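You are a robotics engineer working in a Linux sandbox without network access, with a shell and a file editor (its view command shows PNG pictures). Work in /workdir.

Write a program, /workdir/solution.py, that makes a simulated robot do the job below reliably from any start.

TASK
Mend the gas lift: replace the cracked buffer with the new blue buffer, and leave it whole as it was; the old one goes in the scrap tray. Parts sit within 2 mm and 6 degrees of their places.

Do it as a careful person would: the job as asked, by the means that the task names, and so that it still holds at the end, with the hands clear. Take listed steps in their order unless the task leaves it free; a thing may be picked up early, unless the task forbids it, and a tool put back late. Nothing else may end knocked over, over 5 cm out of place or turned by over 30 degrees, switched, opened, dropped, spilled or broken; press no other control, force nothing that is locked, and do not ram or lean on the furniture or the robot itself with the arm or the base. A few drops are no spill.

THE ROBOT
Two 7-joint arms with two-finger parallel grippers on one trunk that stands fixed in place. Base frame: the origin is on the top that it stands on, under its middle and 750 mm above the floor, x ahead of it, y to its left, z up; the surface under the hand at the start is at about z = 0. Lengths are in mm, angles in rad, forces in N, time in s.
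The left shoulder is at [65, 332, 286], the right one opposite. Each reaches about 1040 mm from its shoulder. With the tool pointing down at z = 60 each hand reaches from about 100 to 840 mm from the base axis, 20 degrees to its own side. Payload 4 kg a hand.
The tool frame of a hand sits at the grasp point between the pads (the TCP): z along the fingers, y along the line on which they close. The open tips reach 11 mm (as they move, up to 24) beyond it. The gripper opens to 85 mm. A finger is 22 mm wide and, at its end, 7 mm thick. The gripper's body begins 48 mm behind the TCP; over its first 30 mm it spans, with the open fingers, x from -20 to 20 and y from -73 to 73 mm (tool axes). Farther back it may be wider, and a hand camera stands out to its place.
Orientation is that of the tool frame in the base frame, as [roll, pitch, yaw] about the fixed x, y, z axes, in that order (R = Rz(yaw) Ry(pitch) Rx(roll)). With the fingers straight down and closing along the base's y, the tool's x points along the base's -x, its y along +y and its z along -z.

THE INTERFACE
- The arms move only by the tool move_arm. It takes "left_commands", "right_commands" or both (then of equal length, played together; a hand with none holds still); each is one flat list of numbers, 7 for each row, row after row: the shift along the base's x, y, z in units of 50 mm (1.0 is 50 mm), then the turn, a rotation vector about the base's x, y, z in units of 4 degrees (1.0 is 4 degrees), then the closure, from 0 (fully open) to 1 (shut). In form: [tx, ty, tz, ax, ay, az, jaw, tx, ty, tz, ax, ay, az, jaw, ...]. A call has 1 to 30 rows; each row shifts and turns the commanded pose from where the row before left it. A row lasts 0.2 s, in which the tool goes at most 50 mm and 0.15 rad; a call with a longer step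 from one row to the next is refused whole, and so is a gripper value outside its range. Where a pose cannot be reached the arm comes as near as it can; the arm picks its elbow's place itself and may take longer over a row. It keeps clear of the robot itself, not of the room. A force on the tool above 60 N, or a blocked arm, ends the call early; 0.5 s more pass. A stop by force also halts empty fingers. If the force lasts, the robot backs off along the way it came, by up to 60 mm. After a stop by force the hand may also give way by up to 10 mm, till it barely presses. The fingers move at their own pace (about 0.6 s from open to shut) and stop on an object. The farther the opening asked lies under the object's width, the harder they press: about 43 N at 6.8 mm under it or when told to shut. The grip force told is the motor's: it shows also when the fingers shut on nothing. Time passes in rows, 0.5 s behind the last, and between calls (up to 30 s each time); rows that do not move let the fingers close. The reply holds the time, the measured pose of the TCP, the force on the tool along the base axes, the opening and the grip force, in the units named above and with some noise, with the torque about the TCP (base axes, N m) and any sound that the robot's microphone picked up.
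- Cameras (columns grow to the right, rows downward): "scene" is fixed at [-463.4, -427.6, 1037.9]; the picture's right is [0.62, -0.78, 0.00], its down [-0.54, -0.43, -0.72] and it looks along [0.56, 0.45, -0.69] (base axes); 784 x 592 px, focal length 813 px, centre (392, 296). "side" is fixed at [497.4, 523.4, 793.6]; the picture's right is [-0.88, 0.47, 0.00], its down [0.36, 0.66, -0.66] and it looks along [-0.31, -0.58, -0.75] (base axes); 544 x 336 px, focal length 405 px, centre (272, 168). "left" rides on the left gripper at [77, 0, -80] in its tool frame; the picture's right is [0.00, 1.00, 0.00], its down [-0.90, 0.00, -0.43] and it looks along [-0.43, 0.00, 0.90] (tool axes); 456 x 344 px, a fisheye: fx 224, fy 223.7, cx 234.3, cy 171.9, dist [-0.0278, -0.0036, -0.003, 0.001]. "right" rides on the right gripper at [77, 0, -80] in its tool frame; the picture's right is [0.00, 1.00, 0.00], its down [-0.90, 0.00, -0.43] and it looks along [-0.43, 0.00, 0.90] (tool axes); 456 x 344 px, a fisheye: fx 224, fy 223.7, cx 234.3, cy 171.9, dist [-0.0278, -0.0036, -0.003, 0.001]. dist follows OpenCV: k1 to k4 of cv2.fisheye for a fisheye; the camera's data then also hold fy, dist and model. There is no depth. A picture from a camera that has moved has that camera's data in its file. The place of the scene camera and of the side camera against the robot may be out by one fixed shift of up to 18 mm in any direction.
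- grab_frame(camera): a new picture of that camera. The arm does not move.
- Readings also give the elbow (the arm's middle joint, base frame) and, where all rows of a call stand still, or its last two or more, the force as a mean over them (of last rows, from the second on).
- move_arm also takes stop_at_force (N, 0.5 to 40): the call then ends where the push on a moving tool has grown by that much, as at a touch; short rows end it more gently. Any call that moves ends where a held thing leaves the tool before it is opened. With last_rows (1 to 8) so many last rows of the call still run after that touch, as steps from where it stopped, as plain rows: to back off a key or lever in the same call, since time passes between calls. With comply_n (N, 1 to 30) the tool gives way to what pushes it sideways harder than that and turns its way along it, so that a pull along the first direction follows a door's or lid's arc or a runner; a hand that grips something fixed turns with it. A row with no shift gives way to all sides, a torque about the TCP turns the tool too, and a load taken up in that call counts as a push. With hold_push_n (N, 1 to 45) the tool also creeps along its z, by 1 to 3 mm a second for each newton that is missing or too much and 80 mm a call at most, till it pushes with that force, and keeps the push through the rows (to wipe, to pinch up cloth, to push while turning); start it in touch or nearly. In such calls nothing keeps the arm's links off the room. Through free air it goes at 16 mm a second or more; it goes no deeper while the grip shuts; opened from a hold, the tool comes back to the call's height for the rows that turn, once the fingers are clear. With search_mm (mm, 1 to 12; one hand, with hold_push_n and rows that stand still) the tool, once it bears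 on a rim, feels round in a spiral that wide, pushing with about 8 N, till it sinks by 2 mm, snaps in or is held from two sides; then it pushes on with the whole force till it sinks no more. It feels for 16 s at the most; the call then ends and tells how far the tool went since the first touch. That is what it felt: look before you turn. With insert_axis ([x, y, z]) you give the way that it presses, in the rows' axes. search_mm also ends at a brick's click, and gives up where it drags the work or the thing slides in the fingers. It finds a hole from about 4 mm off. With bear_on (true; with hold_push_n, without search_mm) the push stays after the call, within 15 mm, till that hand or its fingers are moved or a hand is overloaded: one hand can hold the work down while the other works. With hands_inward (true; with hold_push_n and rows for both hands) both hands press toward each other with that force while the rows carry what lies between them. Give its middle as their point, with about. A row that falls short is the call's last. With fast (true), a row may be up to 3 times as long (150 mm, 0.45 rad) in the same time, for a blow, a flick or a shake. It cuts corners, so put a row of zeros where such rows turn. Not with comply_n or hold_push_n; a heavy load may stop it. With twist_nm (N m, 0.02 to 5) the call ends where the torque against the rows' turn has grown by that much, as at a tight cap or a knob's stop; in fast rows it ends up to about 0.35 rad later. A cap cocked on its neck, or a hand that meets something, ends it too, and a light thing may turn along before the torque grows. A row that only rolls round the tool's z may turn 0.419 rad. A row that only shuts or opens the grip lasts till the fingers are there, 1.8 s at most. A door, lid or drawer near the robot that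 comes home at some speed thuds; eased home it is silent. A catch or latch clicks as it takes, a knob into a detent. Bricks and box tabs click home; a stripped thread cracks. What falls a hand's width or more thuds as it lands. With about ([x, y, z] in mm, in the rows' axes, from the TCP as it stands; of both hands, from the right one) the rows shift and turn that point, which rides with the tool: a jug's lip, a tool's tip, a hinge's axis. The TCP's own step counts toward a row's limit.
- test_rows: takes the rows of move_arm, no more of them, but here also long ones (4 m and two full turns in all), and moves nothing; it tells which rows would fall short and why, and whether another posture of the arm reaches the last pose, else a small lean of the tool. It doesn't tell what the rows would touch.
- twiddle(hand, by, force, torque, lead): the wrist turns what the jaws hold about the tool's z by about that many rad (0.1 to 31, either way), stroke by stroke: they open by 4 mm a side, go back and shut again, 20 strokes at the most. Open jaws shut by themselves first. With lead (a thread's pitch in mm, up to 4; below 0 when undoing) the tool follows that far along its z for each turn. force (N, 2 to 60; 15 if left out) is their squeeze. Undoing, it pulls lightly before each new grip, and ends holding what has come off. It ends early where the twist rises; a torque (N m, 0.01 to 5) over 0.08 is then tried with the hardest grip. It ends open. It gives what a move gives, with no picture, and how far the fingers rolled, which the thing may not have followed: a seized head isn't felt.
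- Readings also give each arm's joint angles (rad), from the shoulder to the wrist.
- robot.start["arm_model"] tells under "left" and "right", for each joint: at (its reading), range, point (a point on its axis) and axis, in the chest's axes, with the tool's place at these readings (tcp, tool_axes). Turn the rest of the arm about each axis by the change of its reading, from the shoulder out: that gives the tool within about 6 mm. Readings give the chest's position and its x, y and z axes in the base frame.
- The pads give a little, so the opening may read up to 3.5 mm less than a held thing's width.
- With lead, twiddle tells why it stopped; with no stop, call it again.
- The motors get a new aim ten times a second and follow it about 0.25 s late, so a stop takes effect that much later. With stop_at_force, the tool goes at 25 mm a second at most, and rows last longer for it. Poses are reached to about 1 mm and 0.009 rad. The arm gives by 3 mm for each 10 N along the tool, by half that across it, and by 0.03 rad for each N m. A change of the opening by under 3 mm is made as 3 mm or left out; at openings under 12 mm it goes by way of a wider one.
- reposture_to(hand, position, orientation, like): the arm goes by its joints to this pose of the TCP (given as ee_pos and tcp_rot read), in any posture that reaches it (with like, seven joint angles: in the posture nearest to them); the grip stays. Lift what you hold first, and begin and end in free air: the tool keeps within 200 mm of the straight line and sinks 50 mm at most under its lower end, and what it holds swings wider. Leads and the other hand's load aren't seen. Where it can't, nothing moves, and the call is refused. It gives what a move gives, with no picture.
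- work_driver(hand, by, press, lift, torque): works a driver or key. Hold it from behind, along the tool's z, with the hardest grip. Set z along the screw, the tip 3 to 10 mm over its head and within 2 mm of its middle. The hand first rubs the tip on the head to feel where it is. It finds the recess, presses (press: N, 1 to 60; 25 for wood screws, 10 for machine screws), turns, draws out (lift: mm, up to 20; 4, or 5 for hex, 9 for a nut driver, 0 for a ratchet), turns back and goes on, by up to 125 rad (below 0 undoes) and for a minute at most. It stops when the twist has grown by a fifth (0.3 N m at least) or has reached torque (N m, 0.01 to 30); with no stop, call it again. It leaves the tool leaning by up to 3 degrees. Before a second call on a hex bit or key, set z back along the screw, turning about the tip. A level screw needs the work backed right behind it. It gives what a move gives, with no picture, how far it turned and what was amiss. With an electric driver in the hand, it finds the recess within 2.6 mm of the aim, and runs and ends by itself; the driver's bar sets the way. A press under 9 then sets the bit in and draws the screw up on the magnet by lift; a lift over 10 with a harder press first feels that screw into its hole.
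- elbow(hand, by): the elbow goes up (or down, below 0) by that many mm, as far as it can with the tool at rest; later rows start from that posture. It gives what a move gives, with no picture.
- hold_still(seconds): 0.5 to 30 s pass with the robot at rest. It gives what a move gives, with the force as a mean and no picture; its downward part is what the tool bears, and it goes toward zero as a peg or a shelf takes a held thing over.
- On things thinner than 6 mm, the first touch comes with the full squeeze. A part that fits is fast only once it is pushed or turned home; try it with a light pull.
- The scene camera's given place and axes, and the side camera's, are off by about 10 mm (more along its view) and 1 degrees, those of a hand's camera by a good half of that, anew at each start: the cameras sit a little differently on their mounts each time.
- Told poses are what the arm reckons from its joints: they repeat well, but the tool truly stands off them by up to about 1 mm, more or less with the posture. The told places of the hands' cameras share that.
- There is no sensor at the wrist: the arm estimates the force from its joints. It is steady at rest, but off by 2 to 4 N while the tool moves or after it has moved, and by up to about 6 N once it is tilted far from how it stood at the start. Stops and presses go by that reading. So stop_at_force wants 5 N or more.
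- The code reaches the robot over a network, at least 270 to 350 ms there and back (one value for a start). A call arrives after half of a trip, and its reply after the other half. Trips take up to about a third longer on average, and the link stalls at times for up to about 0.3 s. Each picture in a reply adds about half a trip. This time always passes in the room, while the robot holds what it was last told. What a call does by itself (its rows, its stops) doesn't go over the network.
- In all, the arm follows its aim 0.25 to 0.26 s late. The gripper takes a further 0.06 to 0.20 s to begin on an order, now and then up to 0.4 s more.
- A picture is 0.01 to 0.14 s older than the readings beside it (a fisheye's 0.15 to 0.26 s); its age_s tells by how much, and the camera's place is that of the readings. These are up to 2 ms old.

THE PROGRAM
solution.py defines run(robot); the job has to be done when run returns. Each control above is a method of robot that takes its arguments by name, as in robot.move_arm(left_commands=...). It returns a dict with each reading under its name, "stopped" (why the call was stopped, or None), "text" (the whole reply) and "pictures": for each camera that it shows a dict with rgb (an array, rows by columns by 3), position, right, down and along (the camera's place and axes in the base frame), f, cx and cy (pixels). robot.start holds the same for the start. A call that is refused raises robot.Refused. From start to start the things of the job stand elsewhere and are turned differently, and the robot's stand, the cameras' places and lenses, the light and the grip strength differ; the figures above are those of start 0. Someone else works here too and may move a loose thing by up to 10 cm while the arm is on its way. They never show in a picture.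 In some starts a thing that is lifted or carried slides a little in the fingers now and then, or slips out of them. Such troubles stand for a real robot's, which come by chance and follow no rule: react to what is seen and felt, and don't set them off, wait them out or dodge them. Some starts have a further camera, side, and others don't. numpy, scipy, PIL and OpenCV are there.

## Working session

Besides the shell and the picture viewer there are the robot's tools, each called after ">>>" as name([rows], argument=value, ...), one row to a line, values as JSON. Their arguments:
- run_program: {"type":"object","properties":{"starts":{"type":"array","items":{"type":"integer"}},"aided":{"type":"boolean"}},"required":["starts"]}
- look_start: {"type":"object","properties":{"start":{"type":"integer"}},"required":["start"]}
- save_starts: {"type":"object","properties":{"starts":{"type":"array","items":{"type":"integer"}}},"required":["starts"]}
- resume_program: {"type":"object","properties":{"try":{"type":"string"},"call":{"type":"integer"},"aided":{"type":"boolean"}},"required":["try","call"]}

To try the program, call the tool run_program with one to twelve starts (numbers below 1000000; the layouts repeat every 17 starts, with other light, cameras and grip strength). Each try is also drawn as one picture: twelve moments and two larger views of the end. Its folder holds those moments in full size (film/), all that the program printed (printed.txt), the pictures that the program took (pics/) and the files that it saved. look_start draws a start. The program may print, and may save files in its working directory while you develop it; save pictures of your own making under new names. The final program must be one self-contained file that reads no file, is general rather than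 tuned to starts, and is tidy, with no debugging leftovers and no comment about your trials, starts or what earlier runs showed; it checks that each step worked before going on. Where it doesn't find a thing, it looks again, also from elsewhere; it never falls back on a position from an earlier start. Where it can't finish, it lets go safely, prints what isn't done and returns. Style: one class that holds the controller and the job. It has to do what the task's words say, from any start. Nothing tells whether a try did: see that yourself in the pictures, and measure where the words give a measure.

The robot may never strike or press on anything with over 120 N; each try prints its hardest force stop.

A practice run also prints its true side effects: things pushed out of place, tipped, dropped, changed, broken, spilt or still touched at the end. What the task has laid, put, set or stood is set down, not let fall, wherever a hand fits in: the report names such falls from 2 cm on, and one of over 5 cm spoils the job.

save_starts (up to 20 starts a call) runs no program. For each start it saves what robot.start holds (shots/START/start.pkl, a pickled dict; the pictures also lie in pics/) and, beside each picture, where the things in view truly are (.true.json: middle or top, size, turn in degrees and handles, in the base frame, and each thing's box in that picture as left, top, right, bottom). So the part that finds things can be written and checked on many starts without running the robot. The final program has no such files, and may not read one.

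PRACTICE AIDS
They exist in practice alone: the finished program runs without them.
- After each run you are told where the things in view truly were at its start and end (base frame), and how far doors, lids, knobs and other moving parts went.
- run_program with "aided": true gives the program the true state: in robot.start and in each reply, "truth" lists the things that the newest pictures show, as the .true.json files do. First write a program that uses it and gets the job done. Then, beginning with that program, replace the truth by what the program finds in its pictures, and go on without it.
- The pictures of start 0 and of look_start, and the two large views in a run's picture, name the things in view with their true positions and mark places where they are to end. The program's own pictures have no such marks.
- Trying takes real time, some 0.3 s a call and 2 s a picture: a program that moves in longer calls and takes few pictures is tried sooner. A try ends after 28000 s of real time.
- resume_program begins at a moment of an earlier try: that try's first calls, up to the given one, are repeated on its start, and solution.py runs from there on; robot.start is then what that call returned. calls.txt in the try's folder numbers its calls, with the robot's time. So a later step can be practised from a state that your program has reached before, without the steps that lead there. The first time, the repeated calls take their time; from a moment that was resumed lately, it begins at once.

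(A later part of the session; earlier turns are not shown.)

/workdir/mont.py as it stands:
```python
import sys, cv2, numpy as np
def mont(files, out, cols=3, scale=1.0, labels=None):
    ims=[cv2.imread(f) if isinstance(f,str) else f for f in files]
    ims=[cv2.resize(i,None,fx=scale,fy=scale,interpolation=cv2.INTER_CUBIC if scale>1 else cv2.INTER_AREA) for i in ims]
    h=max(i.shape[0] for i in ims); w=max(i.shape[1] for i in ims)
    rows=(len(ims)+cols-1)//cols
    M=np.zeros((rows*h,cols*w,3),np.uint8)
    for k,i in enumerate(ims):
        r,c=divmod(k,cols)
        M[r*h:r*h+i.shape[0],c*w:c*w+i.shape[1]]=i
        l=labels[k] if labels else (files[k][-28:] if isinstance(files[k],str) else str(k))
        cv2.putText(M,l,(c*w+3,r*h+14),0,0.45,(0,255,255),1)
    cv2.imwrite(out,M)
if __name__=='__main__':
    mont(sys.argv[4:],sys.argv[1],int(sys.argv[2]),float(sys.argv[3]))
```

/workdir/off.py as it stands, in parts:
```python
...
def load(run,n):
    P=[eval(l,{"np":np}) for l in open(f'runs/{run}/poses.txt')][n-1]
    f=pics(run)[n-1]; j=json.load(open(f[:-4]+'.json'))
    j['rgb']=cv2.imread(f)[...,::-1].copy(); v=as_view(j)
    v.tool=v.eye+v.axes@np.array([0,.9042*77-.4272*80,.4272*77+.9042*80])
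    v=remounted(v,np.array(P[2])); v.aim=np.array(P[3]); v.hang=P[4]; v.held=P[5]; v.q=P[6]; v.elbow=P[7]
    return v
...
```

>>> run_program(starts=[19,20,21,22,23,24,25,26,27,28,29,30])

```text
start 19: the program ran to its end; ended at 617 s after 321 calls; force stops 0; side effects: none; picture: runs/028_start19/film.png
truly, at the start (base frame, mm): gas lift stand middle [225.0, 288.0, 105.0], turned -137.0 degrees; blue buffer middle [69.0, 78.0, 18.0], turned -121.0 degrees; outer tube middle [225.0, 288.0, 130.0], turned -137.0 degrees; thrust washer middle [225.0, 288.0, 197.0], turned -137.0 degrees; retaining cap middle [225.0, 288.0, 206.0], turned -137.0 degrees; scrap top [378.0, 390.0, 4.0], turned -108.0 degrees; gas lift leaflet middle [443.0, 19.0, 133.0], turned -144.0 degrees
truly, at the end (base frame, mm): gas lift stand middle [225.0, 288.0, 105.0], turned -137.0 degrees; blue buffer middle [225.0, 288.0, 171.0], turned -111.0 degrees; thrust washer middle [225.0, 288.0, 181.0], turned -139.0 degrees; ball bearing middle [203.0, 178.0, 3.0], turned -145.0 degrees; thrust washer middle [110.0, 32.0, 19.0], turned -136.0 degrees; outer tube middle [343.0, 608.0, 66.0], turned -140.0 degrees; thrust washer middle [198.0, 29.0, 19.0], turned -137.0 degrees; retaining cap middle [153.0, -28.0, 16.0], turned -137.0 degrees; cracked buffer middle [378.0, 387.0, 13.0], turned -146.0 degrees; scrap top [378.0, 390.0, 4.0], turned -108.0 degrees; peg board middle [157.0, 71.0, 13.0], turned -136.0 degrees; gas lift leaflet middle [443.0, 19.0, 133.0], turned -144.0 degrees
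Stopped because the bearing was not gripped. Not done: fit the bearing, fit the upper washer, fit the tube, fit the top washer, fit the cap.

start 20: the program ran to its end; ended at 653 s after 320 calls; force stops 0; side effects: none; picture: runs/028_start20/film.png
truly, at the start (base frame, mm): gas lift stand middle [244.0, -93.0, 105.0], turned -74.0 degrees; blue buffer middle [225.0, -359.0, 18.0], turned 61.0 degrees; outer tube middle [244.0, -93.0, 130.0], turned -74.0 degrees; thrust washer middle [244.0, -93.0, 197.0], turned -74.0 degrees; retaining cap middle [244.0, -93.0, 206.0], turned -74.0 degrees; scrap top [256.0, 92.0, 4.0], turned -94.0 degrees; scrap tray middle [256.0, 92.0, 15.0], turned -94.0 degrees
truly, at the end (base frame, mm): gas lift stand middle [244.0, -93.0, 105.0], turned -74.0 degrees; blue buffer middle [244.0, -93.0, 171.0], turned 48.0 degrees; outer tube middle [243.0, -93.0, 130.0], turned -75.0 degrees; thrust washer middle [243.0, -93.0, 197.0], turned -75.0 degrees; retaining cap middle [244.0, -93.0, 206.0], turned -74.0 degrees; cracked buffer middle [250.0, 91.0, 13.0], turned -75.0 degrees; scrap top [256.0, 91.0, 4.0], turned -94.0 degrees; scrap tray middle [256.0, 91.0, 15.0], turned -94.0 degrees; peg board middle [295.0, -290.0, 13.0], turned -90.0 degrees; gas lift leaflet middle [588.0, -176.0, 133.0], turned -97.0 degrees
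The gas lift is mended.

start 21: the program ran to its end; ended at 856 s after 404 calls; force stops 0; side effects: none; picture: runs/028_start21/film.png
truly, at the start (base frame, mm): gas lift stand middle [389.0, -167.0, 105.0], turned -33.0 degrees; blue buffer middle [472.0, -416.0, 18.0], turned -71.0 degrees; outer tube middle [389.0, -167.0, 130.0], turned -33.0 degrees; thrust washer middle [389.0, -167.0, 197.0], turned -33.0 degrees; retaining cap middle [389.0, -167.0, 206.0], turned -33.0 degrees; scrap top [203.0, -123.0, 4.0], turned -38.0 degrees; gas lift leaflet middle [525.0, 16.0, 133.0], turned -43.0 degrees
truly, at the end (base frame, mm): gas lift stand middle [389.0, -167.0, 105.0], turned -33.0 degrees; blue buffer middle [481.0, -403.0, 20.0], turned 127.0 degrees; thrust washer middle [484.0, -267.0, 19.0], turned -33.0 degrees; ball bearing middle [577.0, -358.0, 12.0], turned -36.0 degrees; thrust washer middle [439.0, -311.0, 19.0], turned -37.0 degrees; outer tube middle [290.0, -467.0, 66.0], turned -36.0 degrees; thrust washer middle [526.0, -307.0, 19.0], turned -36.0 degrees; retaining cap middle [386.0, -347.0, 16.0], turned -35.0 degrees; cracked buffer middle [203.0, -119.0, 13.0], turned 7.0 degrees; scrap top [203.0, -123.0, 4.0], turned -38.0 degrees; gas lift leaflet middle [525.0, 16.0, 133.0], turned -43.0 degrees; peg board middle [485.0, -350.0, 13.0], turned -45.0 degrees; scrap tray middle [203.0, -123.0, 15.0], turned -38.0 degrees
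Stopped because the new buffer did not go down to its place. Not done: fit the new buffer, fit the lower washer, fit the bearing, fit the upper washer, fit the tube, fit the top washer, fit the cap.

start 22: the program ran to its end; ended at 625 s after 307 calls; force stops 0; side effects: none; picture: runs/028_start22/film.png
truly, at the start (base frame, mm): gas lift stand middle [179.0, 119.0, 105.0], turned -111.0 degrees; blue buffer middle [231.0, -175.0, 18.0], turned 152.0 degrees; outer tube middle [179.0, 119.0, 130.0], turned -111.0 degrees; thrust washer middle [179.0, 119.0, 197.0], turned -111.0 degrees; retaining cap middle [179.0, 119.0, 206.0], turned -111.0 degrees; scrap top [276.0, 282.0, 4.0], turned -90.0 degrees; gas lift leaflet middle [563.0, 48.0, 133.0], turned -96.0 degrees
truly, at the end (base frame, mm): gas lift stand middle [179.0, 119.0, 105.0], turned -111.0 degrees; blue buffer middle [178.0, 119.0, 171.0], turned 154.0 degrees; outer tube middle [178.0, 119.0, 130.0], turned -115.0 degrees; thrust washer middle [179.0, 119.0, 197.0], turned -113.0 degrees; retaining cap middle [179.0, 119.0, 206.0], turned -116.0 degrees; cracked buffer middle [271.0, 285.0, 13.0], turned -113.0 degrees; scrap top [277.0, 283.0, 4.0], turned -90.0 degrees; scrap tray middle [277.0, 283.0, 15.0], turned -90.0 degrees; peg board middle [294.0, -92.0, 13.0], turned -90.0 degrees; gas lift leaflet middle [563.0, 48.0, 133.0], turned -96.0 degrees
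The gas lift is mended.

start 23: the program ran to its end; ended at 1157 s after 560 calls; force stops 0; side effects: none; picture: runs/028_start23/film.png
truly, at the start (base frame, mm): gas lift stand middle [320.0, 109.0, 105.0], turned -78.0 degrees; blue buffer middle [258.0, -165.0, 18.0], turned 129.0 degrees; outer tube middle [320.0, 109.0, 130.0], turned -78.0 degrees; thrust washer middle [320.0, 109.0, 197.0], turned -78.0 degrees; retaining cap middle [320.0, 109.0, 206.0], turned -78.0 degrees; scrap top [227.0, 292.0, 4.0], turned -75.0 degrees; gas lift leaflet middle [575.0, 65.0, 133.0], turned -86.0 degrees; peg board middle [315.0, -89.0, 13.0], turned -92.0 degrees; scrap tray middle [227.0, 292.0, 15.0], turned -75.0 degrees
truly, at the end (base frame, mm): gas lift stand middle [320.0, 109.0, 105.0], turned -78.0 degrees; blue buffer middle [320.0, 109.0, 171.0], turned 127.0 degrees; outer tube middle [320.0, 109.0, 130.0], turned -79.0 degrees; thrust washer middle [320.0, 109.0, 197.0], turned -86.0 degrees; retaining cap middle [320.0, 108.0, 207.0], turned -85.0 degrees; cracked buffer middle [229.0, 293.0, 13.0], turned -86.0 degrees; scrap top [227.0, 294.0, 4.0], turned -75.0 degrees; gas lift leaflet middle [575.0, 65.0, 133.0], turned -86.0 degrees; peg board middle [315.0, -89.0, 13.0], turned -92.0 degrees; scrap tray middle [227.0, 294.0, 15.0], turned -75.0 degrees
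Stopped because the cap did not go down to its place. Not done: fit the cap.

start 24: the program ran to its end; ended at 66 s after 38 calls; force stops 0; side effects: none; picture: runs/028_start24/film.png
truly, at the start (base frame, mm): gas lift stand middle [294.0, -257.0, 105.0], turned -61.0 degrees; blue buffer middle [441.0, -388.0, 18.0], turned -149.0 degrees; outer tube middle [294.0, -257.0, 130.0], turned -61.0 degrees; thrust washer middle [294.0, -257.0, 197.0], turned -61.0 degrees; retaining cap middle [294.0, -257.0, 206.0], turned -61.0 degrees; scrap top [208.0, -98.0, 4.0], turned -66.0 degrees; gas lift leaflet middle [552.0, -42.0, 133.0], turned -54.0 degrees; peg board middle [475.0, -364.0, 13.0], turned -44.0 degrees
truly, at the end (base frame, mm): gas lift stand middle [294.0, -257.0, 105.0], turned -61.0 degrees; blue buffer middle [441.0, -388.0, 18.0], turned -149.0 degrees; outer tube middle [294.0, -257.0, 130.0], turned -61.0 degrees; thrust washer middle [294.0, -257.0, 197.0], turned -61.0 degrees; retaining cap middle [294.0, -257.0, 206.0], turned -61.0 degrees; scrap top [208.0, -98.0, 4.0], turned -66.0 degrees
Stopped because the peg board was not found. Not done: put the cracked buffer in the scrap tray, fit the new buffer.

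start 25: the program ran to its end; ended at 1163 s after 559 calls; force stops 0; side effects: none; picture: runs/028_start25/film.png
truly, at the start (base frame, mm): gas lift stand middle [348.0, 111.0, 105.0], turned -110.0 degrees; blue buffer middle [284.0, -134.0, 18.0], turned -118.0 degrees; outer tube middle [348.0, 111.0, 130.0], turned -110.0 degrees; thrust washer middle [348.0, 111.0, 197.0], turned -110.0 degrees; retaining cap middle [348.0, 111.0, 206.0], turned -110.0 degrees; scrap top [208.0, 286.0, 4.0], turned -95.0 degrees; gas lift leaflet middle [609.0, 190.0, 133.0], turned -91.0 degrees; peg board middle [299.0, -91.0, 13.0], turned -90.0 degrees
truly, at the end (base frame, mm): gas lift stand middle [348.0, 111.0, 105.0], turned -110.0 degrees; blue buffer middle [348.0, 111.0, 171.0], turned -69.0 degrees; outer tube middle [348.0, 111.0, 130.0], turned -111.0 degrees; thrust washer middle [348.0, 111.0, 197.0], turned -112.0 degrees; retaining cap middle [348.0, 111.0, 206.0], turned -117.0 degrees; cracked buffer middle [203.0, 286.0, 13.0], turned -111.0 degrees; scrap top [208.0, 286.0, 4.0], turned -95.0 degrees; gas lift leaflet middle [609.0, 190.0, 133.0], turned -91.0 degrees; peg board middle [299.0, -91.0, 13.0], turned -90.0 degrees; scrap tray middle [208.0, 286.0, 15.0], turned -95.0 degrees
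The gas lift is mended.

start 26: the program ran to its end; ended at 811 s after 397 calls; force stops 0; side effects: none; picture: runs/028_start26/film.png
truly, at the start (base frame, mm): gas lift stand middle [291.0, -85.0, 105.0], turned -109.0 degrees; blue buffer middle [275.0, -348.0, 18.0], turned 137.0 degrees; outer tube middle [291.0, -85.0, 130.0], turned -109.0 degrees; thrust washer middle [291.0, -85.0, 197.0], turned -109.0 degrees; retaining cap middle [291.0, -85.0, 206.0], turned -109.0 degrees; scrap top [271.0, 88.0, 4.0], turned -90.0 degrees; gas lift leaflet middle [582.0, -21.0, 133.0], turned -88.0 degrees; peg board middle [310.0, -293.0, 13.0], turned -91.0 degrees; scrap tray middle [271.0, 88.0, 15.0], turned -90.0 degrees
truly, at the end (base frame, mm): gas lift stand middle [291.0, -85.0, 105.0], turned -109.0 degrees; blue buffer middle [291.0, -85.0, 171.0], turned 127.0 degrees; outer tube middle [290.0, -85.0, 130.0], turned -108.0 degrees; thrust washer middle [291.0, -85.0, 197.0], turned -105.0 degrees; retaining cap middle [291.0, -85.0, 206.0], turned -105.0 degrees; cracked buffer middle [266.0, 91.0, 13.0], turned -108.0 degrees; scrap top [271.0, 88.0, 4.0], turned -90.0 degrees; scrap tray middle [271.0, 88.0, 15.0], turned -90.0 degrees; peg board middle [310.0, -293.0, 13.0], turned -91.0 degrees; gas lift leaflet middle [582.0, -21.0, 133.0], turned -88.0 degrees
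The gas lift is mended.

start 27: the program ran to its end; ended at 771 s after 379 calls; force stops 0; side effects: none; picture: runs/028_start27/film.png
truly, at the start (base frame, mm): gas lift stand middle [227.0, -86.0, 105.0], turned -67.0 degrees; blue buffer middle [249.0, -347.0, 18.0], turned 36.0 degrees; outer tube middle [227.0, -86.0, 130.0], turned -67.0 degrees; thrust washer middle [227.0, -86.0, 197.0], turned -67.0 degrees; retaining cap middle [227.0, -86.0, 206.0], turned -67.0 degrees; scrap top [246.0, 90.0, 4.0], turned -79.0 degrees; gas lift leaflet middle [568.0, -21.0, 133.0], turned -102.0 degrees
truly, at the end (base frame, mm): gas lift stand middle [227.0, -86.0, 105.0], turned -67.0 degrees; blue buffer middle [227.0, -86.0, 171.0], turned 37.0 degrees; outer tube middle [227.0, -86.0, 130.0], turned -68.0 degrees; thrust washer middle [227.0, -85.0, 197.0], turned -68.0 degrees; retaining cap middle [227.0, -86.0, 206.0], turned -76.0 degrees; cracked buffer middle [247.0, 92.0, 13.0], turned -68.0 degrees; scrap top [246.0, 90.0, 4.0], turned -79.0 degrees; scrap tray middle [246.0, 90.0, 15.0], turned -79.0 degrees; peg board middle [295.0, -290.0, 13.0], turned -90.0 degrees; gas lift leaflet middle [568.0, -21.0, 133.0], turned -102.0 degrees
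The gas lift is mended.

start 28: the program ran to its end; ended at 683 s after 341 calls; force stops 0; side effects: none; picture: runs/028_start28/film.png
truly, at the start (base frame, mm): gas lift stand middle [344.0, -87.0, 105.0], turned -81.0 degrees; blue buffer middle [290.0, -326.0, 18.0], turned -167.0 degrees; outer tube middle [344.0, -87.0, 130.0], turned -81.0 degrees; thrust washer middle [344.0, -87.0, 197.0], turned -81.0 degrees; retaining cap middle [344.0, -87.0, 206.0], turned -81.0 degrees; scrap top [237.0, 92.0, 4.0], turned -92.0 degrees; gas lift leaflet middle [592.0, 26.0, 133.0], turned -91.0 degrees; scrap tray middle [237.0, 92.0, 15.0], turned -92.0 degrees; peg board middle [295.0, -290.0, 13.0], turned -90.0 degrees
truly, at the end (base frame, mm): gas lift stand middle [344.0, -87.0, 105.0], turned -81.0 degrees; blue buffer middle [343.0, -87.0, 171.0], turned 122.0 degrees; outer tube middle [344.0, -87.0, 130.0], turned -80.0 degrees; thrust washer middle [343.0, -87.0, 197.0], turned -51.0 degrees; retaining cap middle [344.0, -87.0, 206.0], turned -75.0 degrees; cracked buffer middle [234.0, 88.0, 13.0], turned -79.0 degrees; scrap top [237.0, 92.0, 4.0], turned -92.0 degrees; gas lift leaflet middle [592.0, 26.0, 133.0], turned -91.0 degrees; scrap tray middle [237.0, 92.0, 15.0], turned -92.0 degrees; peg board middle [294.0, -290.0, 13.0], turned -90.0 degrees
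The gas lift is mended.

start 29: the program ran to its end; ended at 838 s after 431 calls; force stops 0; side effects: none; picture: runs/028_start29/film.png
truly, at the start (base frame, mm): gas lift stand middle [297.0, -301.0, 105.0], turned -40.0 degrees; blue buffer middle [493.0, -527.0, 18.0], turned 5.0 degrees; outer tube middle [297.0, -301.0, 130.0], turned -40.0 degrees; thrust washer middle [297.0, -301.0, 197.0], turned -40.0 degrees; retaining cap middle [297.0, -301.0, 206.0], turned -40.0 degrees; scrap top [160.0, -211.0, 4.0], turned -47.0 degrees
truly, at the end (base frame, mm): gas lift stand middle [297.0, -301.0, 105.0], turned -40.0 degrees; blue buffer middle [297.0, -301.0, 171.0], turned 123.0 degrees; outer tube middle [297.0, -300.0, 130.0], turned -40.0 degrees; thrust washer middle [297.0, -301.0, 197.0], turned -40.0 degrees; retaining cap middle [297.0, -301.0, 206.0], turned -31.0 degrees; cracked buffer middle [158.0, -215.0, 13.0], turned -52.0 degrees; scrap top [160.0, -211.0, 4.0], turned -47.0 degrees; scrap tray middle [160.0, -211.0, 15.0], turned -47.0 degrees; peg board middle [460.0, -439.0, 13.0], turned -33.0 degrees; gas lift leaflet middle [649.0, -149.0, 133.0], turned -43.0 degrees
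The gas lift is mended.

start 30: the program ran to its end; ended at 601 s after 295 calls; force stops 0; side effects: none; picture: runs/028_start30/film.png
truly, at the start (base frame, mm): gas lift stand middle [303.0, 297.0, 105.0], turned -121.0 degrees; blue buffer middle [114.0, 84.0, 18.0], turned -51.0 degrees; outer tube middle [303.0, 297.0, 130.0], turned -121.0 degrees; thrust washer middle [303.0, 297.0, 197.0], turned -121.0 degrees; retaining cap middle [303.0, 297.0, 206.0], turned -121.0 degrees; scrap top [457.0, 367.0, 4.0], turned -133.0 degrees; gas lift leaflet middle [575.0, 85.0, 133.0], turned -126.0 degrees
truly, at the end (base frame, mm): gas lift stand middle [303.0, 297.0, 105.0], turned -120.0 degrees; blue buffer middle [303.0, 297.0, 171.0], turned -52.0 degrees; outer tube middle [303.0, 297.0, 130.0], turned -117.0 degrees; thrust washer middle [303.0, 297.0, 197.0], turned -119.0 degrees; retaining cap middle [303.0, 297.0, 206.0], turned -118.0 degrees; cracked buffer middle [459.0, 368.0, 13.0], turned -120.0 degrees; scrap top [457.0, 367.0, 4.0], turned -133.0 degrees; scrap tray middle [457.0, 367.0, 15.0], turned -133.0 degrees; peg board middle [187.0, 103.0, 13.0], turned -123.0 degrees; gas lift leaflet middle [575.0, 85.0, 133.0], turned -126.0 degrees
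The gas lift is mended.
```

```bash
cd /workdir; for s in 19 20 21 22 23 24 25 26 27 28 29 30; do echo "== $s"; grep "MISHAP\|REFUSED\|heard\|ASTRAY\|left the tool" runs/028_start$s/log.txt | cut -c1-125 | head -24; done
```

```text
== 19
71 c42 p9 TEXT heard: pop
169 c85 p16 TEXT heard: thud
410 c201 p37 MISHAP the bearing is not where it was 32.80 [141.50 25.31 68.50 -2.30 0.00]
451 c225 p42 TEXT heard: thud
451 c225 p42 TEXT stopped in row 15 (left hand): the held thing left the tool; the commanded pose is now the measured one
451 c225 p42 MISHAP the bearing slipped out of the fingers 14.80 [207.30 201.90 261.60 -2.30 0.00]
482 c244 p47 MISHAP the bearing was not gripped 14.80 [141.32 81.96 34.50 -2.30 0.00]
502 c256 p50 MISHAP the bearing was not gripped 14.80 [142.90 80.39 33.60 -2.30 0.00]
522 c268 p53 MISHAP the bearing was not gripped 13.60 [144.49 78.61 32.70 -2.30 0.00]
543 c280 p56 MISHAP the bearing was not gripped 14.80 [146.01 76.29 32.70 -2.30 0.00]
563 c292 p59 MISHAP the bearing was not gripped 14.00 [148.52 75.57 32.70 -2.30 0.00]
588 c304 p62 MISHAP the bearing was not gripped 14.00 [150.23 74.60 32.70 -2.30 0.00]
608 c316 p65 MISHAP the bearing was not gripped 15.30 [151.31 73.38 32.70 -2.30 0.00]
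== 20
68 c42 p9 TEXT heard: pop
158 c84 p16 TEXT heard: thud
407 c204 p37 TEXT stopped in row 19 (left hand): the held thing left the tool; the commanded pose is now the measured one
407 c204 p37 MISHAP the bearing slipped out of the fingers 14.40 [243.26 -92.10 262.70 0.00 0.00]
646 c316 p58 TEXT heard: snap
== 21
66 c42 p9 TEXT heard: pop
161 c87 p16 TEXT heard: thud
334 c173 p31 TEXT heard: thud
334 c173 p31 TEXT stopped in row 11 (right hand): the held thing left the tool; the commanded pose is now the measured one
334 c173 p31 MISHAP the new buffer slipped out of the fingers 15.20 [440.70 -322.70 265.50 1.57 0.00]
396 c200 p37 MISHAP the new buffer did not go down to its place 19.20 [379.40 -158.90 232.80 1.20 0.00]
458 c227 p43 MISHAP the new buffer did not go down to its place 19.20 [383.10 -162.30 233.90 1.20 0.00]
461 c229 p44 ASTRAY [2.00 -6.80 -3.60 0.00 0.00]
524 c256 p49 MISHAP the new buffer did not go down to its place 19.60 [371.00 -157.10 226.90 1.20 0.00]
589 c284 p55 MISHAP the new buffer did not go down to its place 19.60 [371.70 -155.70 227.00 1.20 0.00]
652 c311 p61 MISHAP the new buffer did not go down to its place 19.20 [399.50 -164.50 234.30 1.20 0.00]
654 c313 p62 ASTRAY [-1.70 -1.10 -4.90 0.00 0.00]
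718 c340 p67 MISHAP the new buffer did not go down to its place 19.20 [382.50 -160.90 233.10 1.20 0.00]
782 c368 p73 MISHAP the new buffer did not go down to its place 19.20 [382.60 -158.80 232.90 1.20 0.00]
785 c370 p74 ASTRAY [1.90 -5.10 -3.30 0.00 0.00]
845 c397 p79 MISHAP the new buffer did not go down to its place 19.60 [400.30 -169.20 233.10 1.20 0.00]
851 c401 p80 TEXT heard: thud
== 22
65 c42 p9 TEXT heard: pop
618 c303 p54 TEXT heard: snap
== 23
66 c42 p9 TEXT heard: pop
162 c85 p16 TEXT heard: thud
260 c134 p25 TEXT stopped in row 8 (right hand): the held thing left the tool; the commanded pose is now the measured one
260 c134 p25 MISHAP the lower washer slipped out of the fingers 19.60 [319.78 106.50 215.70 -0.20 0.00]
455 c228 p42 MISHAP the bearing did not go down to its place 21.20 [318.00 109.10 225.90 -0.20 0.00]
665 c325 p60 MISHAP the cap did not go down to its place 19.20 [319.60 108.00 221.90 -0.20 0.00]
725 c353 p66 MISHAP the cap did not go down to its place 19.20 [318.80 108.60 221.70 -0.20 0.00]
787 c381 p72 MISHAP the cap did not go down to its place 19.20 [320.40 108.30 221.90 -0.20 0.00]
847 c409 p78 MISHAP the cap did not go down to its place 19.20 [319.00 108.30 221.70 -0.20 0.00]
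911 c438 p84 MISHAP the cap did not go down to its place 19.20 [319.20 108.70 221.80 -0.20 0.00]
973 c467 p90 MISHAP the cap did not go down to its place 19.20 [319.90 108.00 221.80 -0.20 0.00]
1030 c496 p96 MISHAP the cap did not go down to its place 19.20 [320.20 108.60 221.60 -0.20 0.00]
1083 c524 p102 MISHAP the cap did not go down to its place 19.20 [320.10 108.70 221.70 -0.20 0.00]
1146 c553 p108 MISHAP the cap did not go down to its place 19.20 [319.70 108.30 221.90 -0.20 0.00]
== 24
== 25
68 c42 p9 TEXT heard: pop
161 c84 p16 TEXT heard: thud
498 c242 p44 MISHAP the tube did not go down to its place 49.20 [346.91 110.28 187.00 -0.20 0.00]
637 c311 p58 MISHAP the top washer did not go down to its place 25.70 [348.23 110.35 211.50 -0.20 0.00]
726 c356 p67 MISHAP the cap did not go down to its place 19.20 [347.60 110.50 221.40 -0.20 0.00]
787 c384 p73 MISHAP the cap did not go down to its place 19.20 [346.70 110.40 221.60 -0.20 0.00]
844 c413 p79 MISHAP the cap did not go down to its place 19.20 [347.90 110.00 221.40 -0.20 0.00]
906 c441 p85 MISHAP the cap did not go down to its place 19.20 [347.30 110.20 221.60 -0.20 0.00]
967 c469 p91 MISHAP the cap did not go down to its place 19.20 [348.10 110.40 221.80 -0.20 0.00]
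1031 c498 p97 MISHAP the cap did not go down to its place 19.20 [347.90 110.20 221.50 -0.20 0.00]
1093 c526 p103 MISHAP the cap did not go down to its place 19.20 [348.40 109.70 221.90 -0.20 0.00]
1156 c555 p109 TEXT heard: snap
== 26
68 c42 p9 TEXT heard: pop
160 c84 p16 TEXT heard: thud
570 c277 p50 MISHAP the cap did not go down to its place 19.20 [290.20 -85.30 221.60 0.00 0.00]
631 c306 p56 MISHAP the cap did not go down to its place 19.20 [290.00 -85.60 221.70 0.00 0.00]
689 c335 p62 MISHAP the cap did not go down to its place 19.20 [292.10 -85.90 221.90 0.00 0.00]
746 c364 p68 MISHAP the cap did not go down to its place 19.20 [290.30 -85.40 221.50 0.00 0.00]
804 c393 p74 TEXT heard: snap
== 27
69 c42 p9 TEXT heard: pop
162 c84 p16 TEXT heard: thud
574 c280 p50 MISHAP the cap did not go down to its place 19.20 [227.10 -85.80 221.50 0.00 0.00]
635 c309 p56 MISHAP the cap did not go down to its place 19.20 [225.30 -85.70 221.70 0.00 0.00]
692 c338 p62 MISHAP the cap did not go down to its place 19.20 [227.10 -85.60 221.50 0.00 0.00]
765 c376 p70 TEXT heard: snap
767 c377 p70 ASTRAY [0.00 0.00 -22.00 0.00 0.00]
== 28
67 c42 p9 TEXT heard: pop
159 c85 p16 TEXT heard: thud
564 c279 p50 MISHAP the cap did not go down to its place 19.30 [345.10 -85.90 222.30 0.00 0.00]
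617 c308 p56 MISHAP the cap did not go down to its place 19.30 [345.00 -86.50 222.30 0.00 0.00]
675 c337 p62 TEXT heard: snap
== 29
66 c42 p9 TEXT heard: pop
157 c84 p16 TEXT heard: thud
317 c164 p31 MISHAP the new buffer is not where it was 32.80 [491.75 -527.44 75.00 -1.30 0.00]
581 c291 p54 MISHAP the cap has slid in the fingers 20.00 [296.27 -300.59 263.50 -1.30 0.00]
621 c315 p60 MISHAP the cap has slid in the fingers 20.00 [296.64 -299.70 263.50 -1.30 0.00]
662 c339 p66 MISHAP the cap has slid in the fingers 20.00 [296.29 -300.51 263.50 -1.30 0.00]
721 c367 p72 MISHAP the cap did not go down to its place 19.10 [296.00 -299.70 221.80 -1.30 0.00]
764 c392 p78 MISHAP the cap has slid in the fingers 19.10 [295.40 -300.66 263.50 -1.30 0.00]
833 c428 p86 TEXT heard: snap
835 c429 p86 ASTRAY [0.00 0.00 -16.90 0.00 0.00]
== 30
68 c42 p9 TEXT heard: pop
164 c85 p16 TEXT heard: thud
596 c292 p52 TEXT heard: snap
598 c293 p52 ASTRAY [0.00 0.00 -18.00 0.00 0.00]
```

```bash
cd /workdir; for s in 23 26 28 22 30 29; do echo "== $s"; sed -n '/sight top washer seat/,$p' runs/028_start$s/log.txt | tac | sed '/sight top washer seat/q' | tac | grep "grip cap\|in hand cap\|touch\|down\|felt\|went\|snap\|MISHAP" | cut -c1-125 | head -16; done; grep "grip cap\|lifted" runs/028_start{23,26,28,22,30,29}/log.txt | grep -A1 "p9 grip cap" | cut -c1-150
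```

```text
== 23
638 c317 p59 grip cap 19.60 27.80 [-0.7, 1.9, 1.1] [-0.21 0.34 -0.60]
650 c322 p60 in hand cap -0.58 0.85 0.32 0.90 19.60
656 c324 p60 touch [-9.20 0.80]
656 c324 p60 down True 0.80 -9.20 [-0.3, 1.3, 0.1]
665 c325 p60 TEXT the right tool went since the first touch: [-0.3, -0.6, -4.2]
665 c325 p60 felt in [-0.60 -0.55 -3.60] [-1.9, 2.4, 0.6] 19.20
665 c325 p60 MISHAP the cap did not go down to its place 19.20 [319.60 108.00 221.90 -0.20 0.00]
675 c332 p63 in hand cap 3.35 0.33 0.39 0.96 19.20
680 c334 p63 touch [-2.30]
682 c335 p63 touch [-2.30]
698 c345 p65 grip cap 19.20 23.30 [-0.9, -0.2, -0.3] [-0.34 -0.02 -0.30]
710 c350 p66 in hand cap -0.57 1.06 0.32 0.90 19.20
716 c352 p66 touch [-9.10 0.90]
716 c352 p66 down True 0.90 -9.10 [-1.4, 1.8, 1.8]
725 c353 p66 TEXT the right tool went since the first touch: [-0.6, -0.1, -4.7]
725 c353 p66 felt in [-1.42 0.49 -3.80] [-1.7, 0.8, 1.5] 19.20
== 26
542 c268 p49 grip cap 19.20 27.40 [-1.4, 1.1, 1.0] [0.06 0.28 0.30]
552 c273 p50 in hand cap -0.95 1.30 0.30 0.84 19.20
558 c275 p50 touch [-8.40 1.60]
560 c276 p50 touch [-8.40 1.60]
560 c276 p50 down True 1.60 -8.40 [0.9, 2.2, 2.8]
570 c277 p50 TEXT the left tool went since the first touch: [-1.1, 0.5, -5.5]
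570 c277 p50 felt in [-1.91 0.44 -3.90] [-0.7, 1.3, 2.6] 19.20
570 c277 p50 MISHAP the cap did not go down to its place 19.20 [290.20 -85.30 221.60 0.00 0.00]
578 c284 p53 in hand cap 5.05 -0.22 0.43 1.00 19.20
584 c286 p53 touch [-2.70]
586 c287 p53 touch [-2.70]
602 c297 p55 grip cap 19.20 22.40 [0.0, 0.7, 1.0] [-0.01 -0.03 -0.10]
612 c302 p56 in hand cap -0.94 1.50 0.30 0.86 19.20
618 c304 p56 touch [-8.60 1.40]
620 c305 p56 touch [-8.60 1.40]
620 c305 p56 down True 1.40 -8.60 [-0.6, 2.8, 0.3]
== 28
541 c271 p49 grip cap 19.30 22.00 [-0.6, -0.3, 1.1] [0.10 -0.39 -0.30]
551 c276 p50 in hand cap -0.95 -0.95 0.22 0.89 19.30
557 c278 p50 touch [-9.20 0.80]
557 c278 p50 down True 0.80 -9.20 [-2.7, 1.3, 0.9]
564 c279 p50 TEXT the left tool went since the first touch: [0.1, 0.8, -4.0]
564 c279 p50 felt in [-0.81 0.68 -3.20] [-0.6, -0.7, -1.5] 19.30
564 c279 p50 MISHAP the cap did not go down to its place 19.30 [345.10 -85.90 222.30 0.00 0.00]
572 c286 p53 in hand cap 2.45 0.55 0.32 0.97 19.30
578 c288 p53 touch [-2.20]
580 c289 p53 touch [-2.20]
596 c299 p55 grip cap 19.30 27.50 [0.9, -0.1, 0.1] [0.16 -0.32 -0.10]
606 c304 p56 in hand cap -0.95 -0.95 0.24 0.92 19.30
611 c306 p56 touch [-1.20 8.80]
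613 c307 p56 touch [-1.90 8.10]
613 c307 p56 down True 8.10 -1.90 [-0.6, 0.1, 0.2]
617 c308 p56 TEXT the left tool went since the first touch: [0.4, 0.7, -11.0]
== 22
590 c294 p53 grip cap 19.70 30.00 [-0.9, -1.5, 1.4] [0.47 0.72 -0.10]
601 c299 p54 in hand cap -1.04 -0.42 0.27 0.81 19.70
607 c301 p54 touch [-8.60 1.40]
609 c302 p54 touch [-8.60 1.40]
609 c302 p54 down True 1.40 -8.60 [-1.5, -0.1, 2.7]
618 c303 p54 TEXT the right tool went since the first touch: [-0.2, -0.6, -4.4]
618 c303 p54 TEXT heard: snap
618 c303 p54 felt in [-0.17 0.04 -3.10] [-2.3, 0.7, 1.5] 19.20
== 30
554 c273 p49 grip cap 19.20 46.20 [-0.6, 0.4, 1.5] [1.45 -0.78 0.10]
566 c278 p50 in hand cap -0.78 0.57 0.32 0.85 19.20
571 c280 p50 touch [-8.80 1.20]
573 c281 p50 touch [-8.80 1.20]
573 c281 p50 down True 1.20 -8.80 [0.3, 1.4, 1.1]
579 c282 p50 TEXT the left tool went since the first touch: [0.9, 0.7, 0.1]
579 c282 p50 felt in [1.39 1.16 1.20] [-0.2, 1.0, 3.0] 19.20
591 c290 p52 touch [-1.10]
593 c291 p52 touch [-1.00]
596 c292 p52 TEXT heard: snap
== 29
571 c286 p53 grip cap 20.00 22.00 [0.8, 0.7, 1.0] [0.03 0.57 0.40]
581 c291 p54 in hand cap 0.35 -2.85 0.22 0.24 20.00
581 c291 p54 MISHAP the cap has slid in the fingers 20.00 [296.27 -300.59 263.50 -1.30 0.00]
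590 c298 p57 in hand cap 0.52 -0.92 0.26 0.17 20.00
595 c300 p57 touch [0.30]
610 c310 p59 grip cap 20.00 21.50 [-0.4, 1.4, -0.2] [-0.20 0.35 0.00]
621 c315 p60 in hand cap 0.56 -2.08 0.21 0.25 20.00
621 c315 p60 MISHAP the cap has slid in the fingers 20.00 [296.64 -299.70 263.50 -1.30 0.00]
630 c322 p63 in hand cap -0.01 -0.78 0.27 0.23 20.00
636 c324 p63 touch [-0.10]
651 c334 p65 grip cap 20.00 25.00 [0.5, 1.5, 0.7] [0.38 0.45 0.20]
662 c339 p66 in hand cap 0.32 -2.22 0.20 0.25 20.00
662 c339 p66 MISHAP the cap has slid in the fingers 20.00 [296.29 -300.51 263.50 -1.30 0.00]
671 c346 p69 in hand cap 0.38 -0.88 0.26 0.17 20.00
676 c348 p69 touch [0.40]
691 c358 p71 grip cap 20.00 22.70 [-1.1, 2.3, 1.5] [0.22 0.64 0.20]
runs/028_start23/log.txt:62 c41 p9 grip cap 19.60 27.20 [-1.6, -2.5, 0.2] [-0.88 0.52 -0.20]
runs/028_start23/log.txt:66 c42 p9 lifted [-1.5, 1.0, -1.8] [-0.88 0.82 0.00]
--
runs/028_start26/log.txt:64 c41 p9 grip cap 19.60 24.90 [-0.1, 1.8, 2.3] [0.21 -0.47 0.10]
runs/028_start26/log.txt:68 c42 p9 lifted [-0.5, 2.1, 1.6] [-0.19 0.23 0.10]
--
runs/028_start28/log.txt:63 c41 p9 grip cap 19.60 24.00 [-0.6, 0.0, 0.2] [-0.19 -0.19 -0.40]
runs/028_start28/log.txt:67 c42 p9 lifted [-0.6, -1.3, 0.0] [0.11 0.31 -0.10]
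--
runs/028_start22/log.txt:61 c41 p9 grip cap 19.70 26.80 [-0.6, 1.4, 0.6] [1.21 1.60 -0.10]
runs/028_start22/log.txt:65 c42 p9 lifted [-1.0, 0.1, -0.4] [1.01 0.50 0.00]
--
runs/028_start30/log.txt:64 c41 p9 grip cap 19.50 44.40 [3.2, -0.6, 0.1] [0.52 0.45 0.80]
runs/028_start30/log.txt:68 c42 p9 lifted [-1.4, 0.9, -1.5] [-0.38 0.95 -0.20]
--
runs/028_start29/log.txt:62 c41 p9 grip cap 20.00 25.30 [1.8, 1.5, 1.6] [-0.14 0.02 -0.40]
runs/028_start29/log.txt:66 c42 p9 lifted [-0.6, 1.2, -0.1] [0.26 -0.08 0.10]
```

```bash
cd /workdir; cat runs/028_start24/log.txt | cut -c1-200; echo; sed -n '/^405 /,/^502 /p' runs/028_start19/log.txt | cut -c1-140 | grep -v "track\|sites"; grep -n "p42 \|p36 \|p37 " runs/028_start19/log.txt | cut -c1-140| head -20
```

```text
0 c0 p0 survey stand 0.73 peg board 0.56 scrap tray 0.79
0 c0 p0 arm right 76.92 -94.21
0 c1 p0 fold 0.00 0.00 [175.10 211.85 440.00 0.00 0.00]
44 c30 p7 calibration 7 0.86 [-4.08 2.83 0.92] [-3.84 7.40 0.06] [293.60 -256.75 0.51 -114.60 -754.29 0.86 96.14 98.49 0.11 -0.05]
44 c30 p7 track stand [-0.06 -0.06 0.00] 0.78
44 c30 p7 rod offset [-0.10 -0.10]
44 c30 p7 white [44.09 47.76 49.75]
58 c34 p8 track peg board [1.19 1.51 0.01] 0.01
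58 c34 p8 track peg board [56.27 121.66 0.05] 0.04
65 c38 p9 track stand [5.93 7.00 0.00] 0.60
65 c38 p9 track peg board [0.00 0.00 0.00] 0.00
65 c38 p9 track peg board [144.16 169.94 -0.07] 0.30
65 c38 p9 track tray [-410.00 -760.00 0.00] 0.00
65 c38 p9 END

130:403 c197 p36 track stand [-0.06 0.21 0.00] 0.91
131:403 c197 p36 sight lower washer seat [-0.55 -0.20] 0.27 1.00
132:403 c197 p36 STEP bearing
133:403 c198 p36 plan bearing 0.00 [141.50 25.31 34.50 -2.30 0.00] [223.96 288.31 207.50 -2.30 0.00]
134:410 c201 p37 track peg board [0.43 0.86 0.00] 0.57
135:410 c201 p37 sight bearing 9.00 [5.85 -6.40] 0.02 1.00
136:410 c201 p37 MISHAP the bearing is not where it was 32.80 [141.50 25.31 68.50 -2.30 0.00]
152:435 c218 p42 track peg board [-0.37 1.30 0.00] 0.68
153:435 c218 p42 sight bearing 9.00 [0.55 -1.30] 0.38 0.81
154:443 c221 p42 grip bearing 21.60 26.80 [-0.2, -1.5, 1.0] [0.77 -0.58 -0.50]
155:445 c222 p42 lifted [-1.0, -0.8, -1.1] [0.77 -0.48 -0.60]
156:451 c225 p42 TEXT heard: thud
157:451 c225 p42 TEXT stopped in row 15 (left hand): the held thing left the tool; the commanded pose is now the measured one
158:451 c225 p42 MISHAP the bearing slipped out of the fingers 14.80 [207.30 201.90 261.60 -2.30 0.00]
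```

```bash
cd /workdir; f(){ awk -v a=$2 -v b=$3 '$1>=a && $1<=b' runs/028_start$1/log.txt | grep -v "track\|sites\|STEP" | cut -c1-130; echo; }; f 25 465 580; f 25 610 640; f 23 425 470; cat > v/a.py <<'E'
import sys; sys.path.insert(0,'/workdir')
from off import *
a=load('028_start24',1).rgb; b=load('028_start29',54).rgb; c=load('028_start21',33).rgb; d=load('028_start19',44).rgb
cv2.imwrite('v/a.png',cv2.resize(np.vstack([np.hstack([a,b]),np.hstack([c,d])])[...,::-1],None,fx=1.5,fy=1.5,interpolation=cv2.INTER_CUBIC))
E
python3 v/a.py; grep white runs/028*/log.txt | cut -c6-
```

```text
467 c231 p43 sight tube 0.00 [-0.20 0.40] 0.48 1.00
475 c234 p43 grip tube 49.20 29.90 [-1.9, -1.5, -0.7] [-0.13 0.23 -0.40]
477 c235 p43 lifted [-0.9, -0.8, -6.1] [-0.03 0.03 0.20]
484 c239 p44 in hand tube 0.93 0.19 0.36 1.00 49.20
498 c242 p44 down False -5.00 -24.00 [1.0, -1.7, 3.9]
498 c242 p44 MISHAP the tube did not go down to its place 49.20 [346.91 110.28 187.00 -0.20 0.00]
503 c246 p46 plan tube 0.00 None [293.44 -32.68 136.00 -0.20 0.00]
508 c249 p47 in hand tube 1.13 0.23 0.33 1.00 49.20
508 c249 p47 foot [-0.05 -0.20]
514 c251 p47 touch [0.30]
519 c254 p48 sight tube 9.00 [0.20 1.50] 0.55 1.00
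519 c255 p48 plan tube 0.00 [293.35 -30.29 136.00 -0.20 0.00] [188.13 129.76 127.00 -0.20 0.00]
522 c258 p49 sight tube 9.00 [0.40 0.00] 0.56 1.00
531 c261 p49 grip tube 49.20 22.90 [-0.9, -0.4, 1.0] [0.31 0.67 0.20]
534 c262 p49 lifted [-1.2, -0.7, -5.3] [0.11 0.67 0.20]
541 c266 p50 in hand tube 0.00 0.00 0.33 1.00 49.20
541 c266 p50 foot [-2.25 -0.55]
547 c268 p50 touch [0.00]
552 c271 p51 sight tube 0.00 [1.50 -0.55] 0.48 1.00
558 c275 p52 sight upper washer 18.00 [1.50 -1.35] 0.21 0.00
563 c279 p53 sight upper washer seat [0.20 -0.20] 0.40 1.00
563 c280 p53 plan tube 0.00 [189.63 129.21 127.00 -0.20 0.00] [347.94 110.78 192.00 -0.20 0.00]
568 c283 p54 sight tube 0.00 [0.00 0.35] 0.48 1.00
576 c286 p54 grip tube 49.20 25.20 [-1.4, 1.2, 1.4] [0.27 -0.66 0.60]
579 c287 p54 lifted [-2.1, 0.7, -4.9] [0.47 -0.46 0.00]

613 c301 p57 sight top washer 18.00 [-0.20 0.20] 0.37 1.00
621 c304 p57 grip top washer 25.70 22.50 [-1.1, 1.7, 1.1] [0.38 0.17 0.40]
624 c305 p57 lifted [-1.3, 1.1, -2.5] [0.18 0.07 0.60]
630 c309 p58 in hand top washer -0.28 0.35 0.43 1.00 25.70
637 c311 p58 down False -5.00 -18.00 [-1.5, -2.6, 8.2]
637 c311 p58 MISHAP the top washer did not go down to its place 25.70 [348.23 110.35 211.50 -0.20 0.00]
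640 c315 p60 plan top washer 0.00 None [359.09 -92.85 38.50 -0.20 0.00]

426 c216 p41 sight bearing 9.00 [0.20 0.35] 0.24 0.87
434 c219 p41 grip bearing 22.40 24.80 [-1.2, 2.1, 0.1] [1.27 0.66 0.30]
436 c220 p41 lifted [-1.1, 0.7, -1.0] [0.67 0.26 0.30]
444 c224 p42 in hand bearing -0.73 0.82 0.22 0.43 22.40
449 c226 p42 touch [-1.80 25.20]
450 c227 p42 touch [-2.10 24.90]
450 c227 p42 down True 24.90 -2.10 [-0.6, 1.3, -0.4]
455 c228 p42 TEXT the right tool went since the first touch: [-2.0, -0.5, -5.6]
455 c228 p42 TEXT stopped in row 2 (right hand): it sank and bears again, or is held from two sides; the commanded pose is now the
455 c228 p42 felt in [-2.32 0.39 18.40] [-0.8, 0.5, 0.0] 21.20
455 c228 p42 MISHAP the bearing did not go down to its place 21.20 [318.00 109.10 225.90 -0.20 0.00]
458 c232 p44 plan bearing 0.00 None [251.43 -156.71 34.50 -0.20 0.00]
464 c235 p45 in hand bearing 1.27 0.26 0.23 0.78 21.20
470 c237 p45 touch [-1.60]

028_start19/log.txt:43 c30 p7 white [37.67 36.89 35.99]
028_start20/log.txt:41 c30 p7 white [33.20 30.98 27.88]
028_start21/log.txt:41 c30 p7 white [35.46 35.62 34.89]
028_start22/log.txt:39 c30 p7 white [33.78 31.67 27.89]
028_start23/log.txt:41 c30 p7 white [34.68 31.79 30.04]
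028_start24/log.txt:44 c30 p7 white [44.09 47.76 49.75]
028_start25/log.txt:42 c30 p7 white [40.22 36.08 34.00]
028_start26/log.txt:42 c30 p7 white [33.32 33.02 31.81]
028_start27/log.txt:42 c30 p7 white [31.32 31.80 32.46]
028_start28/log.txt:42 c30 p7 white [40.52 37.90 37.15]
028_start29/log.txt:39 c30 p7 white [39.63 39.83 39.79]
028_start30/log.txt:41 c30 p7 white [51.69 49.17 48.06]
```

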